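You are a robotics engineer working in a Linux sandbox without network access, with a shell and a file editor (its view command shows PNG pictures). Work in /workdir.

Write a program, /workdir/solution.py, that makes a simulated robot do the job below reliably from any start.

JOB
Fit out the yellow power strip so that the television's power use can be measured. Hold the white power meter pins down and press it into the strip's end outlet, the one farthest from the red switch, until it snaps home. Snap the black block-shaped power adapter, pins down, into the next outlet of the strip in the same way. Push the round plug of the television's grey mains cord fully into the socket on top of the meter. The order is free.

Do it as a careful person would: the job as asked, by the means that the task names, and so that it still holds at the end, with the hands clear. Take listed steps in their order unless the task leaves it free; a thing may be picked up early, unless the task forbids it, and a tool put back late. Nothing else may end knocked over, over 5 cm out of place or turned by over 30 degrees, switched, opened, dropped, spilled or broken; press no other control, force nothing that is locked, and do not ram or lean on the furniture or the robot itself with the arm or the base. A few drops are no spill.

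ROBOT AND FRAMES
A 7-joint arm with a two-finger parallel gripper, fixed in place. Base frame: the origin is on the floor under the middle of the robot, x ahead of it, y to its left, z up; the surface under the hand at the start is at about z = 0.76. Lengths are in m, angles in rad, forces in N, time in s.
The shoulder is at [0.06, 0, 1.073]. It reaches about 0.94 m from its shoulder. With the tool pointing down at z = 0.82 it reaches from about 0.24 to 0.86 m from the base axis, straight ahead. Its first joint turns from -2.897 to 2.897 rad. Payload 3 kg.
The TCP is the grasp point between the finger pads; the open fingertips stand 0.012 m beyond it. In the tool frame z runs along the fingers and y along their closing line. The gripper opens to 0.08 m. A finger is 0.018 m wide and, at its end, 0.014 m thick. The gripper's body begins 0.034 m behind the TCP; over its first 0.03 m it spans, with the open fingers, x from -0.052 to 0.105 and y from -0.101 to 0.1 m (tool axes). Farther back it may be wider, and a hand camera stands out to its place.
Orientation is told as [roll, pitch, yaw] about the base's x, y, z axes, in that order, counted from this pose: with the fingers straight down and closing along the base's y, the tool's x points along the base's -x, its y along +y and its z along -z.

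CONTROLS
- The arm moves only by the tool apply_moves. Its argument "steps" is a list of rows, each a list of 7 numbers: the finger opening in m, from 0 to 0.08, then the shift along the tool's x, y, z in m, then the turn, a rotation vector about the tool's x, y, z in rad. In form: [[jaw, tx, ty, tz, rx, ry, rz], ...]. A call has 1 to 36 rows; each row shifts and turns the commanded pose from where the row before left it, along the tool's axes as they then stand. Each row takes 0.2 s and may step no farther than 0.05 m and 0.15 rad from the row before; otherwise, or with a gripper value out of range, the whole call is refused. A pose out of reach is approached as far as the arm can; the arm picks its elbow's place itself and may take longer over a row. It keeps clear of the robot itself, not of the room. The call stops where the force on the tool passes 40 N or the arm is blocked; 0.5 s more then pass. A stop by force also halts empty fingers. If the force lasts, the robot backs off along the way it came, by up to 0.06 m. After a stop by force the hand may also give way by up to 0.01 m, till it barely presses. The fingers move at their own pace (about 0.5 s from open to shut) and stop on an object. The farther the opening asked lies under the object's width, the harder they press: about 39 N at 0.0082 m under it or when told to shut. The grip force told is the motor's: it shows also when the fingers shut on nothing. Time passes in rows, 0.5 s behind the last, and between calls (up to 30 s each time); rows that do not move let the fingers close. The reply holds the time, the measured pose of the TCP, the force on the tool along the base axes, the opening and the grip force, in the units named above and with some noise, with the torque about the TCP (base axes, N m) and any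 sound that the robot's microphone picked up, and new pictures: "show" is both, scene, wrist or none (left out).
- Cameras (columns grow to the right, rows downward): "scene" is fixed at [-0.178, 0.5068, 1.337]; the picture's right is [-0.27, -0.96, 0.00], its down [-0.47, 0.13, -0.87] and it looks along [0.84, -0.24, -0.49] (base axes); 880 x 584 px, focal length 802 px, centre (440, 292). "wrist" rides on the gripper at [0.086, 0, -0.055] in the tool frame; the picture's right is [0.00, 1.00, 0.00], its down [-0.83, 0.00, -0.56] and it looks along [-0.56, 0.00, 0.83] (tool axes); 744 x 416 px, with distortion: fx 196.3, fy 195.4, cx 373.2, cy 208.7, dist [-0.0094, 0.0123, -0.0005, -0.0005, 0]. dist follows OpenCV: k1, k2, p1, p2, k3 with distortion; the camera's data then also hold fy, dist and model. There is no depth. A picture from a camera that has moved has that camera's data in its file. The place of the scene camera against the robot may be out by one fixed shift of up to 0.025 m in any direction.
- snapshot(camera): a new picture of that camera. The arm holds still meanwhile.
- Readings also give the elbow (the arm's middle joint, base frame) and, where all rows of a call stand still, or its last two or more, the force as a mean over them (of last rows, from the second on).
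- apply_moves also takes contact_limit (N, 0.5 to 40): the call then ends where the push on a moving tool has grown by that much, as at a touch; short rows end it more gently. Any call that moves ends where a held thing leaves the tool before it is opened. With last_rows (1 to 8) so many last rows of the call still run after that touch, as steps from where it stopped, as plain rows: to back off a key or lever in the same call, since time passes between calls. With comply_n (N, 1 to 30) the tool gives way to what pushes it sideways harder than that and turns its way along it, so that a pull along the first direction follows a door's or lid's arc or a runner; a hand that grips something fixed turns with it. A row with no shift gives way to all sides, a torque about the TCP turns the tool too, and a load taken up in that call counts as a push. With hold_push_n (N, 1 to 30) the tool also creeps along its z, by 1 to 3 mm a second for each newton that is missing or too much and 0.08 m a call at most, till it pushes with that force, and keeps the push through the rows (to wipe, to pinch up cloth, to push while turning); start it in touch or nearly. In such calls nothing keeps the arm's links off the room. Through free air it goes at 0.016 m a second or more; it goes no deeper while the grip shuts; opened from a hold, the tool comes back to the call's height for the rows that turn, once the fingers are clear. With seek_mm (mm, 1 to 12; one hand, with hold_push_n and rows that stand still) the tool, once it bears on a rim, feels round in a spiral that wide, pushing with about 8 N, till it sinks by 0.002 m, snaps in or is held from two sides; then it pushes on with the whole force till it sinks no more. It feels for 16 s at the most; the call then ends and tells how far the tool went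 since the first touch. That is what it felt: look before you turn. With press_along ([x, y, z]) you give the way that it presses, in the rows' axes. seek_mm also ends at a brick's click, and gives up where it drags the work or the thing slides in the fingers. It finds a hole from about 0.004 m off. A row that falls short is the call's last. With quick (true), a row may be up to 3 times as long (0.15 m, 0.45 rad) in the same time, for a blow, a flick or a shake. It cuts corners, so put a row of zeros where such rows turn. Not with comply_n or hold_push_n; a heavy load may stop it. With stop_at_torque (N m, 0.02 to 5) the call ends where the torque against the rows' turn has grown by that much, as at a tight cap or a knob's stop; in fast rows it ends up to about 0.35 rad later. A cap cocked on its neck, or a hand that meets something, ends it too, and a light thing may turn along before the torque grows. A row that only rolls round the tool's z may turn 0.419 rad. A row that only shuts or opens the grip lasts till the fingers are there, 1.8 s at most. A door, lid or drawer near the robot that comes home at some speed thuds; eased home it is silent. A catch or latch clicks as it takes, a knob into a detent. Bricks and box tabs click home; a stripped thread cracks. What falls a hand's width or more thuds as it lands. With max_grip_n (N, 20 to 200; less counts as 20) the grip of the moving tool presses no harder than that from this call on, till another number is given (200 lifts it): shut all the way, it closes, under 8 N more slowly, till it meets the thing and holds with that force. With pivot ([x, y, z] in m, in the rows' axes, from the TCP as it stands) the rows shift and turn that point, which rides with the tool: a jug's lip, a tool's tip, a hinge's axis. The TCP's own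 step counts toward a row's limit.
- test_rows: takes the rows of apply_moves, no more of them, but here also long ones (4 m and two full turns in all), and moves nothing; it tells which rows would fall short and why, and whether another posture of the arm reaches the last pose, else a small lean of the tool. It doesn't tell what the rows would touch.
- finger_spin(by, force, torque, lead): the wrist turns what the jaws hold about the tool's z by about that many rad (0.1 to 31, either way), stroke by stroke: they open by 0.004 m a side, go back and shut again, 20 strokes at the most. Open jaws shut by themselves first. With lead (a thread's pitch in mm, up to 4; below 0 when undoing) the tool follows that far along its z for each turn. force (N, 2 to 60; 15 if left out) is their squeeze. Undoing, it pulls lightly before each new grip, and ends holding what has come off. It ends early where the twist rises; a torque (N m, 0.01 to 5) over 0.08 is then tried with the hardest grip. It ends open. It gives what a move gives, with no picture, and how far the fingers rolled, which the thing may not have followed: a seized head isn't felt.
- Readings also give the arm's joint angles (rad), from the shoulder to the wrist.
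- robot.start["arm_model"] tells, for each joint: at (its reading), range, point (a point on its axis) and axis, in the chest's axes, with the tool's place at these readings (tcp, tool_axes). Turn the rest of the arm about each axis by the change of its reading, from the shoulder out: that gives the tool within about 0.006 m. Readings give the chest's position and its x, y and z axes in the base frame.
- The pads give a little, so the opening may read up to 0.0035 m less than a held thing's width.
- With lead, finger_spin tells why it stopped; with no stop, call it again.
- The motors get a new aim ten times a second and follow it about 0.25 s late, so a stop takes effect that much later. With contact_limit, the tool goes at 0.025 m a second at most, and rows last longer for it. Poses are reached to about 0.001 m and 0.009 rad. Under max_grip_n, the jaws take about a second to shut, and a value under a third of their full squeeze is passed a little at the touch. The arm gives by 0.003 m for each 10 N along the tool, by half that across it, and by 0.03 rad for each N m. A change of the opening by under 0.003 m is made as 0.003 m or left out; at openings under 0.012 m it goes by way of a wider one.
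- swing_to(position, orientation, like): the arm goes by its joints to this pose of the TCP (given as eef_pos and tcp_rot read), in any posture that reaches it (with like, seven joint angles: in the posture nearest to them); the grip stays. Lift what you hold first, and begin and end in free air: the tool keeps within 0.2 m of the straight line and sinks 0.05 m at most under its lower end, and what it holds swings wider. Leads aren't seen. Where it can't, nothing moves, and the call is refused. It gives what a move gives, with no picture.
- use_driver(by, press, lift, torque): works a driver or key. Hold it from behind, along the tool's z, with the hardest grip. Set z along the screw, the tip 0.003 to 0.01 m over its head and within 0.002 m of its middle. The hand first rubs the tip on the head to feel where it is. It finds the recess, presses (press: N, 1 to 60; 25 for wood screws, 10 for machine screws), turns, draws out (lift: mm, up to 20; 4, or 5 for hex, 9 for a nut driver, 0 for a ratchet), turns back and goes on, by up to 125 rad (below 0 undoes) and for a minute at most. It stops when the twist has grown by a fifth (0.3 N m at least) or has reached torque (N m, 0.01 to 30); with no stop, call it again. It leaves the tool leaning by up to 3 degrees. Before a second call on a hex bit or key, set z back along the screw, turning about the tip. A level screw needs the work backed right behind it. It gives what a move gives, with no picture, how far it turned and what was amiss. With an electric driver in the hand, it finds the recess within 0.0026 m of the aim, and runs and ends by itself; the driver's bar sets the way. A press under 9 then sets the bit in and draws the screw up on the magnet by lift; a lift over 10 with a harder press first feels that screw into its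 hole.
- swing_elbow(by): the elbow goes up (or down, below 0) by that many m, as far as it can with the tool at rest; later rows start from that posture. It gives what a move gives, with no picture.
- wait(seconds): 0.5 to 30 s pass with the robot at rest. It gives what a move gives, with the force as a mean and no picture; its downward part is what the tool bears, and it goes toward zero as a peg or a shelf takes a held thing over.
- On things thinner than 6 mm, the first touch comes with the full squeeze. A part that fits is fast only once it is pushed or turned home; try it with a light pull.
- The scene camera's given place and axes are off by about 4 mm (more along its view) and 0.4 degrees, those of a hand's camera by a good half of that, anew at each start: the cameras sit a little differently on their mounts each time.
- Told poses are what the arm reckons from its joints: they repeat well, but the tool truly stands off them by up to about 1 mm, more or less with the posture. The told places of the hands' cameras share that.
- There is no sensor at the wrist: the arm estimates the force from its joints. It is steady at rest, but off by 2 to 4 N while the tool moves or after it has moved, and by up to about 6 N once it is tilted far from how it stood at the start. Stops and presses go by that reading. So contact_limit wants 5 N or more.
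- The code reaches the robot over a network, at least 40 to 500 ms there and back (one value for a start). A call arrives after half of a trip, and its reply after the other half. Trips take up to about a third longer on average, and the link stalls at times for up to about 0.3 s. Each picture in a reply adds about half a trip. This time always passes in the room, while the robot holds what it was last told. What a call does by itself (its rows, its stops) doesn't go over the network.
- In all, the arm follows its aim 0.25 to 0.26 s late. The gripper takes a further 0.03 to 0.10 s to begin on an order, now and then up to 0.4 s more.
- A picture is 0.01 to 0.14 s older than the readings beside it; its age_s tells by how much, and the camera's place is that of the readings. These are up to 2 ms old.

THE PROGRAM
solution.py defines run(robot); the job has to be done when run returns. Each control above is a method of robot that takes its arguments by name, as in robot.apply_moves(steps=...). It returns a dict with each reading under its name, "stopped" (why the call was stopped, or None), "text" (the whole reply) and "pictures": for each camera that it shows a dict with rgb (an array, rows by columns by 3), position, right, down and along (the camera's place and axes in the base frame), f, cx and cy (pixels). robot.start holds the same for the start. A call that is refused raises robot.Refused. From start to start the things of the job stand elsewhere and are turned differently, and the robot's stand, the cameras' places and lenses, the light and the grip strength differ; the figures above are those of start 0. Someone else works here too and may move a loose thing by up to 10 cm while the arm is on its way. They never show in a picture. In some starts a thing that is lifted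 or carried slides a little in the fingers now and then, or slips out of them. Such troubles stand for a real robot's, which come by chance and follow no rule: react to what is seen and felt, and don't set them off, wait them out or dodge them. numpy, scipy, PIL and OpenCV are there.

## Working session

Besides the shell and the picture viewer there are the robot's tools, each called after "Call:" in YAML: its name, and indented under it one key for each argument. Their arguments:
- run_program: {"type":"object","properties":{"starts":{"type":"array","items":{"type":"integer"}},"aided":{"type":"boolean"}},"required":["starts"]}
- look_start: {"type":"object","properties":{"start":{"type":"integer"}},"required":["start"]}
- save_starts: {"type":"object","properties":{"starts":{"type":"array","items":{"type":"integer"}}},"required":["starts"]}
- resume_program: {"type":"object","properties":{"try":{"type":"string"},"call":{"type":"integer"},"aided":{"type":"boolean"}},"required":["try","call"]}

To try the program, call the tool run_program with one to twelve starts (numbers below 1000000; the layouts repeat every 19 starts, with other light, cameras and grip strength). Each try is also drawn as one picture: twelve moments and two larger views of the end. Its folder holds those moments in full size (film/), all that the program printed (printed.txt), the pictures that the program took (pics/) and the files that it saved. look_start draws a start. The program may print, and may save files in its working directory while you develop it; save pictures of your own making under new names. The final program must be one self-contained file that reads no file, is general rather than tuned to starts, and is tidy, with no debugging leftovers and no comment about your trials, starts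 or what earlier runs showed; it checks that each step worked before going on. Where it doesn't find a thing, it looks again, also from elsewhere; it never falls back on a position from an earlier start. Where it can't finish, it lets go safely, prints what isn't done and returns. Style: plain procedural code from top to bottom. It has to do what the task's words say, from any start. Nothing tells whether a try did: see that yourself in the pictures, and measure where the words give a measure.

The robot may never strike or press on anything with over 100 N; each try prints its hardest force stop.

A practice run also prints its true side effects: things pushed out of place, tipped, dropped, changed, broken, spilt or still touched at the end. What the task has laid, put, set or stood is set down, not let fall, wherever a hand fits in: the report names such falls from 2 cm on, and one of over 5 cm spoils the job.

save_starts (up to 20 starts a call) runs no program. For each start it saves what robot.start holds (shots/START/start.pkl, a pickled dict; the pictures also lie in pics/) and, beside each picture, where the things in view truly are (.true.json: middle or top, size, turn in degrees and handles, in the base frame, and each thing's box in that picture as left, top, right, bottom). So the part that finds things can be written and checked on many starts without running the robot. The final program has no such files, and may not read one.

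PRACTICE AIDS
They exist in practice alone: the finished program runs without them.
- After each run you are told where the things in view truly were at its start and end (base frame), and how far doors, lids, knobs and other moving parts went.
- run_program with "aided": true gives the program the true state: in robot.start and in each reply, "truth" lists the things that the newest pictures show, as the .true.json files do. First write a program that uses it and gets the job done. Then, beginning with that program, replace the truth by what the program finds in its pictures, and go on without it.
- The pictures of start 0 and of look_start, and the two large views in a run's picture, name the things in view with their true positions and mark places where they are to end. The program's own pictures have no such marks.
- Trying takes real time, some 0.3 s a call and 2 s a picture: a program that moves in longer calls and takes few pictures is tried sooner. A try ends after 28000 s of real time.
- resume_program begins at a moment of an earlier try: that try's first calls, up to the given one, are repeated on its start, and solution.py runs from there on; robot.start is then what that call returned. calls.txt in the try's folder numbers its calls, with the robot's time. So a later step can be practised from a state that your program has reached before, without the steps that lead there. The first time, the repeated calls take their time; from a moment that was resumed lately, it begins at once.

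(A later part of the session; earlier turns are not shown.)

```bash
cd /workdir && cat dev/pr.sh; cat dev/build.sh; cat dev/ends.py; cat src/a_head.py src/b_geom.py src/b_things.py src/c_arm.py
```

```text
#!/bin/bash
# printed lines of a run, compact
for d in /workdir/runs/$1_start${2:-*}; do echo "=== $(basename $d)"; grep -h '##\|left the tool\|stopped in.*passed' $d/moves.txt | sed 's/   ## //; s/  */ /g; s/\[ /[/g; s/^\([0-9]* [a-z_<]*\).*\(stopped.\{40\}\).*/\1 \2/' | grep -v "${3:-^$}" | cut -c1-200; done
#!/bin/bash
cd /workdir; cat src/*.py $1 dev/logger.py > solution.py; python3 -c "exec(open('solution.py').read())"
# ends.py run... : the meter's display in the last wrist picture of each try
import sys,glob,cv2,numpy as np
sys.path.insert(0,'/workdir/dev')
from mont import mont
ims=[]
for run in sys.argv[1:]:
    for d in sorted(glob.glob('/workdir/runs/%03d_start*'%int(run))):
        f=sorted(glob.glob(d+'/pics/*wrist*.png'))
        if len(f)<3: continue
        a=[cv2.imread(p)[y:y+110,x:x+130] for p,x,y in ((f[-2],330,125),)]
        im=cv2.resize(np.hstack(a),None,fx=1.3,fy=1.3,interpolation=cv2.INTER_CUBIC); cv2.putText(im,d.split('/')[-1].replace('_start','/'),(3,12),0,.45,(0,0,255)); ims.append(im)
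mont(ims,6,'/workdir/v/a.png')
"""Plug the adapter and the power meter into the strip, and the television into the meter.

Poses are 4x4 matrices, lengths are in metres and angles in degrees unless a name says otherwise.
The frame of each of the three things lies in its face, amid its pins, with the pins along -z;
a socket's frame lies in its plate. A thing is home when it has snapped and its frame meets its socket's.
"""
from collections import deque
from contextlib import suppress
from itertools import islice, product
from types import SimpleNamespace

import cv2
import numpy as np
from numpy.linalg import inv, norm
from scipy.ndimage import gaussian_filter1d, maximum_filter1d, rank_filter
from scipy.optimize import least_squares
from scipy.spatial.transform import Rotation

# ---------------------------------------------------------------- geometry

def frame(position=(0, 0, 0), axes=np.eye(3)):
    pose = np.eye(4)
    pose[:3, :3], pose[:3, 3] = axes, position
    return pose


def shift(x=0.0, y=0.0, z=0.0):
    return frame((x, y, z))


def turn(axis, degrees):
    return frame(axes=Rotation.from_euler(axis, degrees, degrees=True).as_matrix())


def nudge(step):
    """The pose of a shift followed by a rotation vector."""
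    return frame(step[:3], cv2.Rodrigues(np.asarray(step[3:], float))[0])


def step_between(a, b):
    """The shift and rotation vector, in the axes of a, that lead from a to b."""
    change = inv(a) @ b
    return np.r_[change[:3, 3], Rotation.from_matrix(change[:3, :3]).as_rotvec()]


def gap(a, b):
    """The distance and the angle between two poses."""
    step = step_between(a, b)
    return norm(step[:3]), np.degrees(norm(step[3:]))


def place(pose, points):
    return np.asarray(points) @ pose[:3, :3].T + pose[:3, 3]


def heading(vector):
    return np.degrees(np.arctan2(vector[1], vector[0]))


def level(vector):
    """The level unit vector with the same heading."""
    return turn("z", heading(vector))[:3, 0]


def tilt_of(pose):
    """The angle between a pose's z axis and the vertical."""
    return np.degrees(np.arccos(np.clip(pose[2, 2], -1, 1)))


def wrap(degrees):
    return (degrees + 180) % 360 - 180


def block(low, high, radius=0.0):
    """Points whose hull is a box with rounded edges."""
    low, high = np.array(low) + radius, np.array(high) - radius
    octant = np.array([(i, j, 3 - i - j) for i in range(4) for j in range(4 - i)], float)
    octant *= radius / norm(octant, axis=1, keepdims=True)
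    signs = [np.array([x, y, z]) for x in (-1, 1) for y in (-1, 1) for z in (-1, 1)]
    return np.unique(np.vstack([np.where(s > 0, high, low) + s * octant for s in signs]), axis=0)


def lattice(low, high, grain=0.01):
    """Points that fill a box."""
    ticks = [np.linspace(a, b, int((b - a) / grain) + 2) for a, b in zip(low, high)]
    return np.stack(np.meshgrid(*ticks), -1).reshape(-1, 3)


def lathe(profile):
    """Points of a body turned about z, from (radius, height) pairs."""
    angles = np.radians(np.arange(0, 360, 12))
    return np.array([(r * np.cos(a), r * np.sin(a), z) for r, z in profile for a in angles])


# ---------------------------------------------------------------- shapes

PINS = np.array([(-0.007, 0.0054, 0), (0.007, 0.0054, 0), (0, -0.0086, 0)])
PIN_LENGTH = 0.016
BLADES = [block(pin - (0.0009, 0.003, 0.0155), pin + (0.0009, 0.003, 0)) for pin in PINS]
PLATE_HEIGHT = 0.035
SEATED = 0.0035  # a thing that has snapped home is measured no higher than this over its plate
CEILING = 0.13  # no loose thing on the table is taller
GRAIN = 0.005  # of the height map
END_OUTLET, NEXT_OUTLET, LAST_OUTLET = np.eye(4), shift(x=-0.1282), shift(x=-0.2514)
METER_SOCKET = shift(0.0018, -0.0003, 0.044)
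SOCKETS = [END_OUTLET, NEXT_OUTLET, LAST_OUTLET, END_OUTLET @ METER_SOCKET]
NECK, NECK_WIDTH = (0, 0, 0.042), 0.0108
METER_KEYS = np.array([(-0.077, 0.011, 0.04), (-0.031, 0.027, 0.049)])
CORD_ARCH = lattice((-0.02, -0.02, 0.05), (0.02, 0.02, 0.095))  # where the stiff cord bends behind the plug
CORD_STUB = block((-0.0205, 0.032, 0.037), (-0.0165, 0.041, 0.041))

# seat: where it belongs, in the strip's frame; parts: convex pieces of the shape;
# channel and sign: the colour step at its edge (0: either way);
# mark, girth, anchor: the patch by which it is spotted, the patch's radius and where that lies;
# rests: the attitudes in which it may lie, each tried at every yaw_step;
# stages: how it may be set down after a tumble, as (steps likely left, axis, angles), and room: with how much round it;
# clearance: how high it is carried over what is in its way.
STRIP = SimpleNamespace(
    name="power strip", channel="yellow", sign=1,
    parts=[block((-0.325, -0.031, -0.035), (0.035, 0.031, -0.001), 0.006)], feet=[],
    mark=lambda view: view.red > 0.15, girth=(0.006, 0.02), anchor=(-0.301, 0, 0),
    rests=[np.eye(4)], yaw_step=10)
ADAPTER = SimpleNamespace(
    name="adapter", seat=NEXT_OUTLET, channel="bright", sign=-1,
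    parts=[block((-0.0233, -0.0341, 0.0007), (0.0233, 0.0289, 0.0453), 0.0035)], feet=BLADES,
    mark=lambda view: (view.bright < 0.45) | (view.bright < 0.75) & (view.pale > 0.35 * view.bright),
    girth=(0.014, 0.042), anchor=(0, -0.002, 0.023),
    rests=[np.eye(4), turn("x", 90), turn("y", 90), turn("x", 35), turn("y", 35)], yaw_step=36,
    stages=[(0, "x", [37, -37]), (0.5, "y", [90, -90]), (0.5, "x", [90]), (1.6, "x", [0])],
    room=0.075, clearance=0.022)
METER = SimpleNamespace(
    name="power meter", seat=END_OUTLET, channel="pale", sign=1,
    parts=[block((-0.0968, -0.03, 0.004), (0.0287, 0.03, 0.0428), 0.0042)], feet=BLADES,
    mark=lambda view: view.pale > 0.6, girth=(0.014, 0.045), anchor=(-0.034, 0, 0.023),
    rests=[turn("y", -14), turn("x", 90), turn("x", 180), turn("x", 35), turn("y", 90)], yaw_step=36,
    stages=[(0, "y", [-14]), (0.1, "y", [10]), (0.6, "x", [50, -50]), (1, "y", [90, -90]), (2, "x", [90, -90])],
    room=0.12, clearance=0.01)
PLUG = SimpleNamespace(
    name="television plug", seat=END_OUTLET @ METER_SOCKET, channel="pale", sign=0,
    parts=[lathe([(0.0178, 0), (0.0183, 0.003), (0.0179, 0.008), (0.0165, 0.013), (0.0137, 0.018), (0.0095, 0.023)]),
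           lathe([(0.0095, 0.023), (0.0067, 0.03)]), lathe([(0.0067, 0.03), (0.0056, 0.05)])], feet=BLADES,
    mark=lambda view: view.pale > 0.28, girth=(0.012, 0.026), anchor=(0, 0, 0.01),
    rests=[turn("y", 10), turn("y", 45), turn("y", 80), turn("y", 107)], yaw_step=45,
    stages=[(0, "y", [0]), (0.3, "y", [20]), (0.7, "y", [45]), (1.2, "y", [70]), (2, "y", [105])],
    room=0.12, clearance=0.01)
THINGS = (ADAPTER, METER, PLUG)

# The hand, in the tool's frame; the finger is drawn with its pad at y = 0.
FINGER = [block((-0.009, 0, -0.01), (0.009, 0.014, 0.012)),
          np.vstack([block((-0.009, 0.008, 0), (0.009, 0.015, 0.001)),
                     block((-0.012, 0.008, -0.036), (0.012, 0.03, -0.035))])]
CAMERA = np.array([0.086, 0.0, -0.055])
BODY = np.vstack([lattice((-0.02, -0.1, -0.05), (0.02, 0.1, -0.034), 0.012),
                  lattice((-0.032, -0.1, -0.09), (0.032, 0.1, -0.05), 0.015),
                  lattice((-0.052, -0.03, -0.09), (-0.03, 0.03, -0.038)),
                  place(frame(CAMERA) @ turn("y", -34), lattice((-0.02, -0.02, -0.038), (0.02, 0.02, 0.002)))])
WRIST = lathe([(0.06, -0.13), (0.06, -0.17), (0.07, -0.21), (0.07, -0.25), (0.07, -0.29)])
PALM_EDGE = (0.02, 0, -0.036)
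LINE_OF_SIGHT = lattice((0.025, -0.008, -0.03), (0.06, 0.008, 0.005))


# ---------------------------------------------------------------- the arm

state = SimpleNamespace()
OPEN, SHUT = 0.08, 0.0
DOWN = turn("y", 180)
CARRY_STRIDE = 0.012
ELBOW_UP, ELBOW_ASIDE = 0.1, 1.3  # how far the third joint may turn, in rad


class Trouble(Exception):
    """A step did not work; the words say why."""


class OutOfReach(Trouble):
    pass


def tool_at(position, yaw, lean=0.0):
    """A tool pose with level jaws; a lean above zero lowers the camera's side."""
    return frame(position) @ turn("z", yaw) @ turn("y", -lean) @ DOWN


def tool_of(reply):
    return frame(reply["eef_pos"], Rotation.from_euler("xyz", reply["tcp_rot"]).as_matrix()) @ DOWN


def hand():
    return tool_of(state.reply)


def lean_and_yaw(tool):
    """A tool's attitude as a yaw, followed by a rotation vector about a level axis."""
    axis = np.cross([0, 0, -1], tool[:3, 2])
    lean = axis / np.sinc(np.arccos(np.clip(-tool[2, 2], -1, 1)) / np.pi)
    return lean, heading((nudge(np.r_[0, 0, 0, -lean]) @ tool @ DOWN)[:3, 0])


def arm_pose(joints):
    """The tool's pose and Jacobian at these joint angles."""
    model, pose, axes, points = state.model, frame(state.chest), [], []
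    for angle, at, axis, point in zip(joints, model["at"], model["axis"], model["point"]):
        axes.append(pose[:3, :3] @ axis)
        points.append(place(pose, point))
        swing = cv2.Rodrigues(np.array(axis) * (angle - at))[0]
        pose = pose @ frame(point - swing @ point, swing)
    pose = pose @ frame(model["tcp"], np.transpose(model["tool_axes"]))
    return pose, np.vstack([np.cross(axes, pose[:3, 3] - points).T, np.transpose(axes)])


def posture(goal, margin=0.06):
    """Joint angles that reach this tool pose with the elbow up, or None."""
    low, high = np.transpose(state.model["range"]) + [[margin], [-margin]]
    low[2], high[2] = -state.swivel, state.swivel
    azimuth = heading(goal[:3, 3] - state.model["point"][0])
    middle = np.degrees(low[6] + high[6]) / 2
    roll = middle + wrap(azimuth - lean_and_yaw(goal)[1] - middle)
    joints = np.clip([np.radians(azimuth), 0.5, 0, 1.6, 0, 1.0, np.radians(roll)], low, high)
    weight = np.array([1, 1, 1, 0.3, 0.3, 0.3])
    for _ in range(25):
        pose, jacobian = arm_pose(joints)
        error = weight * np.r_[goal[:3, 3] - pose[:3, 3], cv2.Rodrigues(goal[:3, :3] @ pose[:3, :3].T)[0].ravel()]
        if norm(error) < 5e-4:
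            return joints
        freedom = np.array([1, 1, 0.1, 1, 1, 1, 1])
        for _ in range(2):
            effect = jacobian * weight[:, None] * freedom
            change = freedom * (effect.T @ np.linalg.solve(effect @ effect.T + 4e-4 * np.eye(6), error))
            at_stop = joints == np.where(change > 0, high, low)
            freedom = np.where(at_stop, 0, 1) if at_stop.any() else freedom
        joints = np.clip(joints + change * min(1, 0.5 / (abs(change).max() + 1e-9)), low, high)
    return None


def way_between(start, goal, stride=0.045, twist=0.13):
    """Evenly spaced tool poses from near the hand to the goal, turning the way that the wrist allows."""
    (lean0, yaw0), (lean1, yaw1) = lean_and_yaw(start), lean_and_yaw(goal)
    spin, now = wrap(yaw1 - yaw0), state.reply["joint angles"]
    then = posture(goal, margin=0) if abs(spin) > 20 else None
    if then is not None:
        roll = np.degrees(then[6] - now[6] + then[4] * np.cos(then[5]) - now[4] * np.cos(now[5]))
        allowed = heading(goal[:3, 3]) - heading(start[:3, 3]) - roll
        spin = allowed + wrap(spin - allowed)
    line = goal[:3, 3] - start[:3, 3]
    count = int(max(norm(line) / stride, np.hypot(np.radians(spin), norm(lean1 - lean0)) / twist)) + 1
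    return [nudge(np.r_[start[:3, 3] + line * t, lean0 + (lean1 - lean0) * t]) @ turn("z", yaw0 + spin * t) @ DOWN
            for t in np.linspace(0, 1, count + 1)]


def send(steps, **options):
    """Run steps of the tool with the present jaw setting; tell whether all of them ran."""
    for first in range(0, len(steps), 36):
        rows = [[state.jaw, *map(float, step)] for step in steps[first:first + 36]]
        state.reply = state.robot.apply_moves(steps=rows, **options)
        if "snap" in str(state.reply.get("heard")):
            state.snapped.add(state.task)
        if state.reply["stopped"]:
            return False
    return True


def has_snapped():
    return state.task in state.snapped


def rest(rows, **options):
    return send(np.zeros((rows, 6)), **options)


def set_jaw(opening):
    state.jaw = opening
    rest(4)


def move(goal, stride=0.045, twist=0.13, within=0.004, **options):
    """Go straight to a tool pose; tell whether the hand got there."""
    for _ in range(3):
        way = way_between(hand(), goal, stride, twist)
        if not send([step_between(a, b) for a, b in zip(way, way[1:])], **options):
            return False
        distance, angle = gap(hand(), goal)
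        if distance < within and angle < 1.0:
            return True
    return distance < 2 * within + 0.002 and angle < 3.0


def raised(pose, height):
    """The pose, lifted to this height above the table if it is lower."""
    return shift(z=max(0, state.table + height - pose[2, 3])) @ pose


def drawn_in(tool):
    """The tool pose, drawn toward the robot until it is in reach."""
    inward = -level(tool[:3, 3])
    for back in np.arange(0, 0.3, 0.02):
        if posture(frame(back * inward) @ tool) is not None:
            return frame(back * inward) @ tool
    raise OutOfReach("a place is out of reach")


def travel(goal):
    """Take the empty hand to a tool pose, well above the things on the table."""
    over = drawn_in(raised(goal, state.headroom))
    if hand()[2, 3] < state.table + state.headroom - 0.01:
        lifted = raised(hand(), state.headroom)
        with suppress(OutOfReach):
            lifted = drawn_in(lifted)
        move(lifted, within=0.01)
    orientation = Rotation.from_matrix((over @ DOWN)[:3, :3]).as_euler("xyz")
    try:
        state.reply = state.robot.swing_to(position=over[:3, 3].tolist(), orientation=orientation.tolist(),
                                           like=posture(over).tolist())
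    except state.robot.Refused:
        move(over)
    if gap(hand(), goal)[0] > 0.004 and not move(goal):
        raise Trouble("the hand was stopped on its way")


def begin(robot):
    state.robot, state.reply, state.jaw = robot, robot.start, OPEN
    state.model, state.chest = robot.start["arm_model"], robot.start["chest position"]
    state.table, state.headroom, state.mount = 0.76, 0.2, np.eye(4)
    state.places, state.views, state.load, state.calibrated = {}, deque(maxlen=16), None, False
    state.task, state.snapped, state.home = None, set(), []
    state.blocked, state.barred, state.remedy, state.swivel = [], False, None, ELBOW_UP
```

```bash
cd /workdir && cat src/d_see.py src/e_find.py
```

```text
# ---------------------------------------------------------------- seeing

def project(view, points):
    """Pixel positions of points given in the base frame."""
    seen = place(inv(view.told @ state.mount), points)
    return seen[..., :2] / np.maximum(seen[..., 2:], 0.005) * view.lens.diagonal()[:2] + view.lens[:2, 2]


def sample(image, pixels):
    pixels = np.atleast_3d(pixels).astype(np.float32)
    return cv2.remap(image, pixels, None, cv2.INTER_LINEAR)


def cover(view, parts):
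    """A mask of the pixels that these convex parts, given in the base frame, cover."""
    mask = np.zeros(view.rgb.shape[:2], np.uint8)
    for part in parts:
        hull = cv2.convexHull(np.round(np.clip(project(view, part), -3e3, 3e3) * 16).astype(np.int32))
        cv2.fillConvexPoly(mask, hull, 1, shift=4)
    return mask


def view_of(reply):
    """The hand camera's picture, with colour channels that are scaled to the table's colour.

    clear marks what the hand does not hide; room tells how far down from the ceiling each line of sight is free.
    """
    picture = reply["pictures"]["wrist"]
    axes = Rotation.from_matrix(np.transpose([picture[key] for key in ("right", "down", "along")])).as_matrix()
    lens = np.array([[picture["f"], 0, picture["cx"]], [0, picture["fy"], picture["cy"]], [0, 0, 1]])
    raw = picture["rgb"].astype(np.float32)
    source, _ = cv2.initUndistortRectifyMap(lens, np.array(picture["dist"]), None, lens, raw.shape[1::-1], cv2.CV_32FC2)
    view = SimpleNamespace(rgb=cv2.remap(raw, source, None, cv2.INTER_CUBIC), lens=lens,
                           told=frame(picture["position"], axes), tool=tool_of(reply))
    red, green, blue = cv2.split(cv2.GaussianBlur(view.rgb, (0, 0), 0.7))
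    teal = (green > 1.4 * red) & (blue > 1.3 * red) & (green > 30)
    table = np.median(view.rgb[teal], axis=0) if teal.any() else np.array([35.0, 110.0, 100.0])
    view.bright = np.maximum(green, red) / table[1]
    view.pale = np.maximum(np.minimum(red, blue) - green * table[0] / table[1], 0) / (table[1] - table[0])
    view.yellow = np.maximum(np.minimum(red, green) - blue, 0) / table[1]
    view.red = np.maximum(red - 1.5 * np.maximum(green, blue), 0) / table[1]
    fingers = [(part + [0, reply["opening"] / 2, 0]) * [1, side, 1] for part in FINGER for side in (-1, 1)]
    hidden = cover(view, [place(view.tool, part) for part in fingers])
    hidden[int(project(view, place(view.tool, PALM_EDGE))[1]):] = 1
    view.clear = cv2.erode(sample(np.ones_like(hidden), source) * (1 - hidden), np.ones((5, 5)), borderValue=0)
    bare = (view.pale < 0.3 * view.bright) & (blue > 0.6 * green) & (view.bright > 0.4)
    room = np.where(bare, CEILING, (view.yellow > 0.35) * (CEILING - PLATE_HEIGHT))
    view.room = cv2.erode(np.float32(view.clear * room), np.ones((3, 3)))
    return view


def look(tool=None):
    if tool is not None:
        travel(tool)
    rest(1, show="wrist")
    view = view_of(state.reply)
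    if tool is not None:
        state.views.append(view)
    return view


def grid(plane, half, grain):
    """Points that cover a square in the xy plane of a pose."""
    ticks = np.arange(-round(half / grain), round(half / grain) + 1) * grain
    x, y = np.meshgrid(ticks, ticks)
    return place(plane, np.dstack([x, y, 0 * x]))


def find_slots(view, guess, reach=0.012, turns=(0,)):
    """The pixel positions of a socket's three slots, sought near the guess; None if they are not seen."""
    grain = 0.00025
    x, y = grid(np.eye(4), 0.016, grain).transpose(2, 0, 1)[:2]
    pattern = sum((abs(x - u) < 0.0015) & (abs(y - v) < 0.0039) for u, v, _ in PINS)
    pattern = cv2.GaussianBlur(1 - pattern.astype(np.float32), (0, 0), 2.5)
    found = []
    for angle in turns:
        plane = guess @ turn("z", angle)
        image = sample(view.bright, project(view, grid(plane, 0.016 + reach, grain)))
        _, score, _, (column, row) = cv2.minMaxLoc(cv2.matchTemplate(image, pattern, cv2.TM_CCOEFF_NORMED))
        found.append((score, plane @ shift(column * grain - reach, row * grain - reach),
                      image[row:row + len(x), column:column + len(x)]))
    score, plane, patch = max(found, key=lambda entry: entry[0])
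    if score < 0.7:
        return None
    slots = PINS.copy()
    for slot in slots:
        for _ in range(3):
            window = (abs(x - slot[0]) < 0.0035) & (abs(y - slot[1]) < 0.006)
            plate, hole = np.percentile(patch[window], 80), patch[window].min()
            dark = window * np.clip((plate - patch) / (plate - hole + 1e-6) - 0.15, 1e-6, 0.5)
            slot[:2] = (dark * x).sum() / dark.sum(), (dark * y).sum() / dark.sum()
    pixels = project(view, place(plane, slots))
    return pixels if sample(view.clear, pixels[None]).all() else None


def outline(view, pose, parts):
    """Points on a shape's visible silhouette, in the shape's frame, and its outward normals there."""
    hulls, points, normals, owner = [], [], [], []
    for index, part in enumerate(parts):
        pixels = project(view, place(pose, part))
        ring = cv2.convexHull(pixels.astype(np.float32), returnPoints=False).ravel()
        hulls.append(pixels[ring].astype(np.float32))
        ring = np.r_[ring, ring[0]]
        sides = np.diff(pixels[ring], axis=0)
        run = np.r_[0, np.cumsum(norm(sides, axis=1))]
        stops = np.linspace(0, run[-1], int(min(run[-1] / 2 + 1, 120)), endpoint=False)
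        along = sides[np.searchsorted(run[1:-1], stops, side="right")]
        points.append(np.transpose([np.interp(stops, run, column) for column in part[ring].T]))
        normals.append(along[:, ::-1] * [1, -1] / (norm(along, axis=1, keepdims=True) + 1e-9))
        owner += [index] * len(stops)
    points, normals = np.vstack(points), np.vstack(normals)
    pixels = project(view, place(pose, points))
    keep = sample(view.clear, pixels[None])[0] > 0
    for index, hull in enumerate(hulls if len(hulls) > 1 else []):
        keep &= [other == index or cv2.pointPolygonTest(hull, tuple(pixel), False) < 0
                 for other, pixel in zip(owner, pixels + normals)]
    return points[keep], normals[keep]


def find_edges(view, thing, pixels, normals, reach):
    """How far along each normal the thing's edge lies, in pixels, and how plain it is (0 to 1)."""
    ticks = np.arange(-reach - 3, reach + 3.1, 0.5)
    line = pixels[:, None] + ticks[:, None] * normals[:, None]
    profile = sample(getattr(view, thing.channel), line)
    inside, outside = profile[:, :-10], profile[:, 10:]
    sign = thing.sign or np.where(profile[:, -1:] > 1.3 * profile[:, :1] + 0.2, -1, 1)
    slope = sign * (profile[:, 3:-7] - profile[:, 7:-3])
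    contrast = sign * (inside - outside) / (np.maximum(inside, outside) + 0.1)
    before, here, after, ticks = slope[:, :-2], slope[:, 1:-1], slope[:, 2:], ticks[6:-6]
    plain = np.clip(contrast[:, 1:-1] * 3 - 0.5, 0, 1) * (here >= before) * (here > after)
    plain *= sample(view.clear, line[:, 6:-6])
    steep = np.maximum(here, 0) / (slope.max(axis=1, keepdims=True) + 1e-6)
    best = np.arange(len(pixels)), np.argmax(plain * (1 + steep) * (1 - 0.5 * (ticks / reach) ** 2), axis=1)
    bend = np.minimum(before[best] - 2 * here[best] + after[best], -1e-6)
    return ticks[best[1]] + np.clip(0.25 * (before[best] - after[best]) / bend, -0.5, 0.5), plain[best]


def fit(views, thing, pose, reaches=(10, 8, 6, 5, 4, 3, 2, 2), doubts=lambda pose: []):
    """Fit a thing's silhouette to the views; give its pose and the share of the outline that agrees.

    doubts(pose) lists how far a pose strays from what else is known of it, in standard deviations.
    """
    share = 0.0
    for reach in reaches:
        edges = []
        for view in views:
            points, normals = outline(view, pose, thing.parts)
            if len(points):
                pixels = project(view, place(pose, points))
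                offset, plain = find_edges(view, thing, pixels, normals, reach)
                edges.append((view, points, normals, (pixels * normals).sum(axis=1) + offset, plain))
        if sum(len(edge[1]) for edge in edges) < 12:
            return pose, 0.0

        def misses(pose):
            return np.concatenate([(project(view, place(pose, points)) * normals).sum(axis=1) - target
                                   for view, points, normals, target, _ in edges] + [doubts(pose)])

        plain, miss = np.concatenate([edge[4] for edge in edges]), misses(pose)
        scale = np.array([0.001] * 3 + [0.02] * 3)
        slopes = np.transpose([(misses(pose @ nudge(step)) - miss) * 10 for step in np.diag(scale / 10)])
        step, weight = np.zeros(6), np.ones(len(miss))
        for _ in range(4):
            left = (miss + slopes @ step)[:len(plain)]
            weight[:len(plain)] = plain / (1 + (left / (0.3 * reach)) ** 2)
            step = -np.linalg.solve(slopes.T * weight @ slopes + 0.1 * np.eye(6), slopes.T * weight @ miss)
        pose, share = pose @ nudge(step * scale), np.mean((plain > 0.3) & (abs(left) < 1.2))
    return pose, share


def close_up(view, centre, radius, size=72):
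    """An enlarged part of a view."""
    pixel = project(view, centre)
    zoom = size / 2 / norm(project(view, centre + radius * view.told[:3, 0]) - pixel)
    warp = np.array([[zoom, 0, size / 2 - zoom * pixel[0]], [0, zoom, size / 2 - zoom * pixel[1]], [0, 0, 1]])
    return SimpleNamespace(told=view.told, lens=warp @ view.lens, zoom=zoom,
                           rgb=cv2.warpAffine(view.rgb, warp[:2], (size, size)),
                           clear=cv2.warpAffine(view.clear, warp[:2], (size, size)))


def pin_evidence(view, thing, pose, twists=(0,)):
    """For each twist of a thing about its z axis, how well its pins explain the picture there.

    The pins mirror their surroundings, so each face may have any colour.
    """
    view = close_up(view, place(pose, (0, 0, -PIN_LENGTH / 2)), 0.026, 84)
    camera = place(inv(pose), (view.told @ state.mount)[:3, 3])
    body = cover(view, [place(pose, part) for part in thing.parts])
    window = cover(view, [place(pose, lathe([(0.015, 0), (0.015, -0.015)]))]) & view.clear
    rim = cv2.morphologyEx(body, cv2.MORPH_GRADIENT, np.ones((7, 7)))
    window = (window & (1 - rim) & (1 - body if camera[2] > 0 else 1)) > 0
    if window.sum() < 200:
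        return np.zeros(len(twists))
    rows, columns = np.array(np.nonzero(window)) / len(window) - 0.5
    backdrop = [rows ** i * columns ** j for i in range(5) for j in range(5 - i)] + [body[window]]
    colours = np.log(np.maximum(view.rgb[window], 0) + 20)

    def unexplained(terms):
        terms = np.array(terms, float)
        weights = np.linalg.solve(terms @ terms.T + 1e-6 * np.eye(len(terms)), terms @ colours)
        return np.sum((colours - terms.T @ weights) ** 2)

    evidence = []
    for twist in twists:
        eye, faces, nearer = place(turn("z", -twist), camera), [], np.zeros_like(body)
        for index in np.argsort(norm(PINS - eye, axis=1)):
            for axis in range(3):
                side = np.sign(eye[axis] - BLADES[index][:, axis].mean()) * BLADES[index][:, axis]
                face = cover(view, [place(pose @ turn("z", twist), BLADES[index][side == side.max()])]) & (1 - nearer)
                faces.append(cv2.GaussianBlur(face.astype(np.float32), (0, 0), 0.8 * view.zoom)[window])
                nearer |= face
        evidence.append(np.log(unexplained(backdrop) / unexplained(backdrop + faces)))
    return np.array(evidence)


# ---------------------------------------------------------------- finding

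def lowest(thing, pose):
    """The height of the thing's lowest point above the table."""
    return place(pose, np.vstack(thing.parts + thing.feet))[:, 2].min() - state.table


def resting(thing, spot, attitude, floor=0.0):
    """The pose of a thing that rests at this spot, on the table or on something as high as the floor."""
    pose = frame(spot) @ attitude @ inv(frame(thing.anchor))
    return shift(z=floor - lowest(thing, pose)) @ pose


def best_fit(views, thing, spot, floor=0.0):
    """Fit the thing at a spot, starting from every way in which it may lie; give its pose and share."""
    def doubts(pose):
        return [(lowest(thing, pose) - floor) / (0.001 if len(views) == 1 else 0.008)]

    guesses = [fit(views, thing, resting(thing, spot, turn("z", yaw) @ attitude, floor), (12, 8, 5), doubts)
               for attitude in thing.rests for yaw in range(0, 360, thing.yaw_step)]
    guesses.sort(key=lambda guess: -guess[1])
    return max((fit(views, thing, pose @ shift(x=slide), doubts=doubts) for pose, _ in guesses[:4]
                for slide in (0, -0.012, 0.012, -0.025, 0.025)), key=lambda guess: guess[1])


def spots(views, thing, middle, half):
    """Places level with the middle where the views show a patch of the thing's colour and size; nearest first."""
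    grain = 0.002
    points = grid(frame(middle), half, grain)
    seen = sum(sample(view.clear, project(view, points)) for view in views)
    marked = sum(sample(thing.mark(view) * view.clear, project(view, points)) for view in views)
    patches = cv2.morphologyEx(np.uint8((marked == seen) & (seen > 0)), cv2.MORPH_CLOSE, np.ones((3, 3)))
    girth = cv2.GaussianBlur(cv2.distanceTransform(patches, cv2.DIST_L2, 5), (0, 0), 1) * grain
    peaks = (girth == cv2.dilate(girth, np.ones((21, 21)))) & (girth > thing.girth[0]) & (girth < thing.girth[1])
    found = []
    for row, column in np.argwhere(peaks):
        spot, ring = points[row, column], int(2.2 * girth[row, column] / grain)
        around = patches[max(row - ring, 0):row + ring + 1, max(column - ring, 0):column + ring + 1]
        if 0.3 < norm(spot[:2]) < 0.95 and around.mean() < 0.65:
            found.append(spot)
    return sorted(found, key=lambda spot: norm(spot - middle))


def sightings(view, thing):
    """Poses that the thing may have in an overview, the likeliest first."""
    below = [*view.told[:2, 3], state.table + 0.03]
    found = [best_fit([view], thing, spot) for spot in spots([view], thing, below, 0.5)]
    return [pose for pose, share in sorted(found, key=lambda entry: -entry[1]) if share > 0.45]


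def viewpoint(spot, yaw, lean=0.0, height=0.11):
    """A tool pose over a spot, with a yaw that is counted from the arm's own direction."""
    return drawn_in(tool_at(spot + [0, 0, height], heading(spot) + yaw, lean))


def look_round(spot):
    return [look(viewpoint(spot, yaw, height=0.125)) for yaw in (160, 40, -80)]


def look_wide(spot):
    """Look toward a spot from farther out, to see what stands round it."""
    for yaw in (-20, 100, 195):
        back = spot - 0.08 * turn("z", heading(spot) + yaw)[:3, 0]
        look(viewpoint(back, yaw, height=state.table + state.headroom - spot[2]))


def slots_in(views, guess, sockets, reach, turns):
    """For each socket of a thing that a view shows: the view, the slots in the thing's frame, and their pixels."""
    seen = [(view, place(socket, PINS), find_slots(view, guess @ socket, reach, turns))
            for view in views for socket in sockets]
    return [entry for entry in seen if entry[2] is not None]


def calibrate(views, strip):
    """Find the strip, the table's height and how the camera sits, from the outlets' slots."""
    seen = slots_in(views, strip, SOCKETS[:2], 0.016, (0,))
    if len({id(view) for view, _, _ in seen}) < 4:
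        return None

    def placed(values):
        return strip @ nudge([*values[6:9], 0, 0, values[9]])

    def misses(values):
        state.mount = nudge(values[:6])
        return np.concatenate([(project(view, place(placed(values), slots)) - pixels).ravel()
                               for view, slots, pixels in seen] + [values[:6] / 0.02])

    values = least_squares(misses, np.zeros(10), x_scale=0.01, loss="soft_l1", f_scale=0.3).x
    if misses(values).std() > 0.45:
        state.mount = np.eye(4)
        return None
    state.table, state.calibrated = placed(values)[2, 3] - PLATE_HEIGHT, True
    return placed(values)


def measure_sockets(views, guess, sockets, reach=0.012):
    """Correct the place and yaw of a thing by the slots of its sockets; None if none is seen."""
    seen = slots_in(views, guess, sockets, reach, (0, -8, 8))
    if not seen:
        return None

    def placed(values):
        return guess @ nudge([values[0], values[1], 0, 0, 0, values[2]])

    answer = least_squares(lambda values: np.concatenate(
        [(project(view, place(placed(values), slots)) - pixels).ravel() for view, slots, pixels in seen]),
        np.zeros(3), x_scale=0.01, loss="soft_l1", f_scale=0.5)
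    return placed(answer.x) if np.median(abs(answer.fun)) < 1 else None


def like_poses(thing, pose):
    """The poses in which a box-shaped thing has nearly the same silhouette."""
    quarter = 90 if thing is ADAPTER else 180
    middle = frame(thing.anchor)
    return [pose @ middle @ turn("z", end) @ turn("y", side) @ inv(middle)
            for end in (0, 180) for side in range(0, 360, quarter)]


def stub_darkness(views, pose):
    """How much darker than its surroundings the place of the adapter's cord stub is."""
    darkness = []
    for view in views:
        free = view.clear & (1 - cv2.dilate(cover(view, [place(pose, ADAPTER.parts[0])]), np.ones((3, 3))))
        stub = cover(view, [place(pose, CORD_STUB)])
        around = cv2.dilate(stub, np.ones((11, 11))) & (1 - cv2.dilate(stub, np.ones((5, 5)))) & free
        if (stub & free).sum() > 8 and around.any():
            darkness.append(1 - view.bright[stub & free > 0].mean() / np.median(view.bright[around > 0]))
    return np.mean(darkness) if darkness else 0.0


def right_way_round(views, thing, pose):
    """Tell by pins, slots and cord which of the like poses the adapter or the meter has; None if none fits."""
    def signs(pose):
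        pins = [pin_evidence(view, thing, pose)[0] for view in views]
        worth = sum(evidence - 0.4 for evidence in pins if evidence)
        if thing is ADAPTER:
            return min(worth / 4, 0.3) + 2 * stub_darkness(views, pose)
        facing = [view for view in views if (inv(pose @ METER_SOCKET) @ view.told)[2, 3] > 0.03]
        return worth + sum(find_slots(view, pose @ METER_SOCKET, 0.004) is not None for view in facing)

    print("signs", np.round(sorted(map(signs, like_poses(thing, pose)))[::-1][:3], 2))
    pose = max(like_poses(thing, pose), key=signs)
    return fit(views, thing, pose, (4, 3, 2))[0] if signs(pose) > 0.25 else None


def inspect_strip(pose):
    """Look at the strip from close by; give its exact pose, or None if it is not there."""
    pose = shift(*pose[:2, 3], state.table + PLATE_HEIGHT) @ turn("z", heading(pose[:3, 0]))
    stations = (-0.12, 170, -20), (-0.06, 100, 0), (-0.12, 30, -15), (-0.02, 10, 20), (-0.06, -80, 0)
    views = [look(viewpoint(place(pose, (along, 0, 0)), yaw, lean, 0.16 if METER in state.home else 0.1))
             for along, yaw, lean in stations]
    return measure_sockets(views, pose, SOCKETS, 0.016) if state.calibrated else calibrate(views, pose)


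def depth_in(socket, pose):
    """How far a thing's face stands over a socket that its pins are in; infinite if they are not."""
    offset = step_between(socket, pose)
    print("depth", np.round(offset * [1e3, 1e3, 1e3, 57.3, 57.3, 57.3], 1))
    entered = norm(offset[:2]) < 0.015 and -0.005 < offset[2] < PIN_LENGTH - 0.004 and tilt_of(pose) < 12
    return offset[2] if entered else np.inf


def seen_in_socket(views, thing, guess):
    """The pose of a thing whose pins the views show in its socket, or None.

    The plug's cord may hide much of its outline; then it counts that it has snapped and covers the slots.
    """
    socket, (pose, share) = state.places[STRIP.name] @ thing.seat, fit(views, thing, guess)
    print("in socket", thing.name, round(share, 2))
    covered = thing is PLUG and share > 0.2 and not slots_in(views, socket, SOCKETS[:1], 0.012, (0,))
    if covered and share < 0.65 and has_snapped() and np.isfinite(depth_in(socket, guess)):
        return socket
    return pose if np.isfinite(depth_in(socket, pose)) and share > (0.3 if covered else 0.5) else None


def by_strip(point):
    """Whether a point lies over the strip or close beside it."""
    return inside(place(inv(state.places[STRIP.name]), point) * [1, 1, 0], STRIP, 0.07)


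def make_out(views, thing, guess):
    """The pose and share of the thing that the views show near a guess, on the table or on top of the others."""
    def worth(entry):
        ceiling = 0.1 if by_strip(place(entry[0], thing.anchor)) else 0.03
        return entry[1] * (-0.01 < lowest(thing, entry[0]) < ceiling)

    best, spot = fit(views, thing, guess), place(guess, thing.anchor)
    for floor in (0, PLATE_HEIGHT, PLATE_HEIGHT + METER_SOCKET[2, 3]):
        middle = np.r_[spot[:2], state.table + floor + 0.025]
        for near in spots(views, thing, middle, 0.16)[:2] or [middle]:
            if worth(best) < 0.75 and (floor == 0 or by_strip(near)):
                best = max(best, best_fit(views, thing, near, floor), key=worth)
    return best[0], worth(best)


def inspect(thing, pose):
    """Look round the place of a pose from close by; give the thing's exact pose, or None if it is not there."""
    if thing is STRIP:
        return inspect_strip(pose)
    for _ in range(2):
        spot = place(pose, thing.anchor)
        views = look_round(spot)
        seated = seen_in_socket(views, thing, pose)
        if seated is not None:
            return seated
        pose, share = make_out(views, thing, pose)
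        print("inspect", thing.name, round(share, 2), np.round(place(pose, thing.anchor), 3), round(tilt_of(pose)), round(lowest(thing, pose), 3))
        if share < 0.45 or norm(place(pose, thing.anchor)[:2] - spot[:2]) < 0.04:
            break
    if share < 0.64:
        return None
    return pose if thing is PLUG else right_way_round(views, thing, pose)


def guesses_for(thing):
    """Where the thing was last known to be, and then what one overview after another shows."""
    if thing.name in state.places:
        yield state.places[thing.name]
    near = state.places.get(thing.name, state.places.get(STRIP.name, hand()))[:3, 3]
    for swing, radius in ((0, 0.52), (-20, 0.45), (15, 0.66), (-45, 0.6), (45, 0.45)):
        azimuth = heading(near) + swing
        lookout = tool_at(place(turn("z", azimuth), (radius, 0, state.table + 0.32)), azimuth + 180, -25)
        yield from sightings(look(drawn_in(lookout)), thing)[:2]


def note(thing, pose):
    """Keep a thing's pose in mind; what is plugged into the strip goes with the strip."""
    state.places[thing.name] = pose
    for seated in state.home:
        state.places[seated.name] = state.places[STRIP.name] @ seated.seat


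def find(thing):
    for guess in guesses_for(thing):
        try:
            pose = inspect(thing, guess)
        except OutOfReach:
            continue
        if pose is not None:
            note(thing, pose)
            return pose
    raise Trouble(f"the {thing.name} was not found")
```

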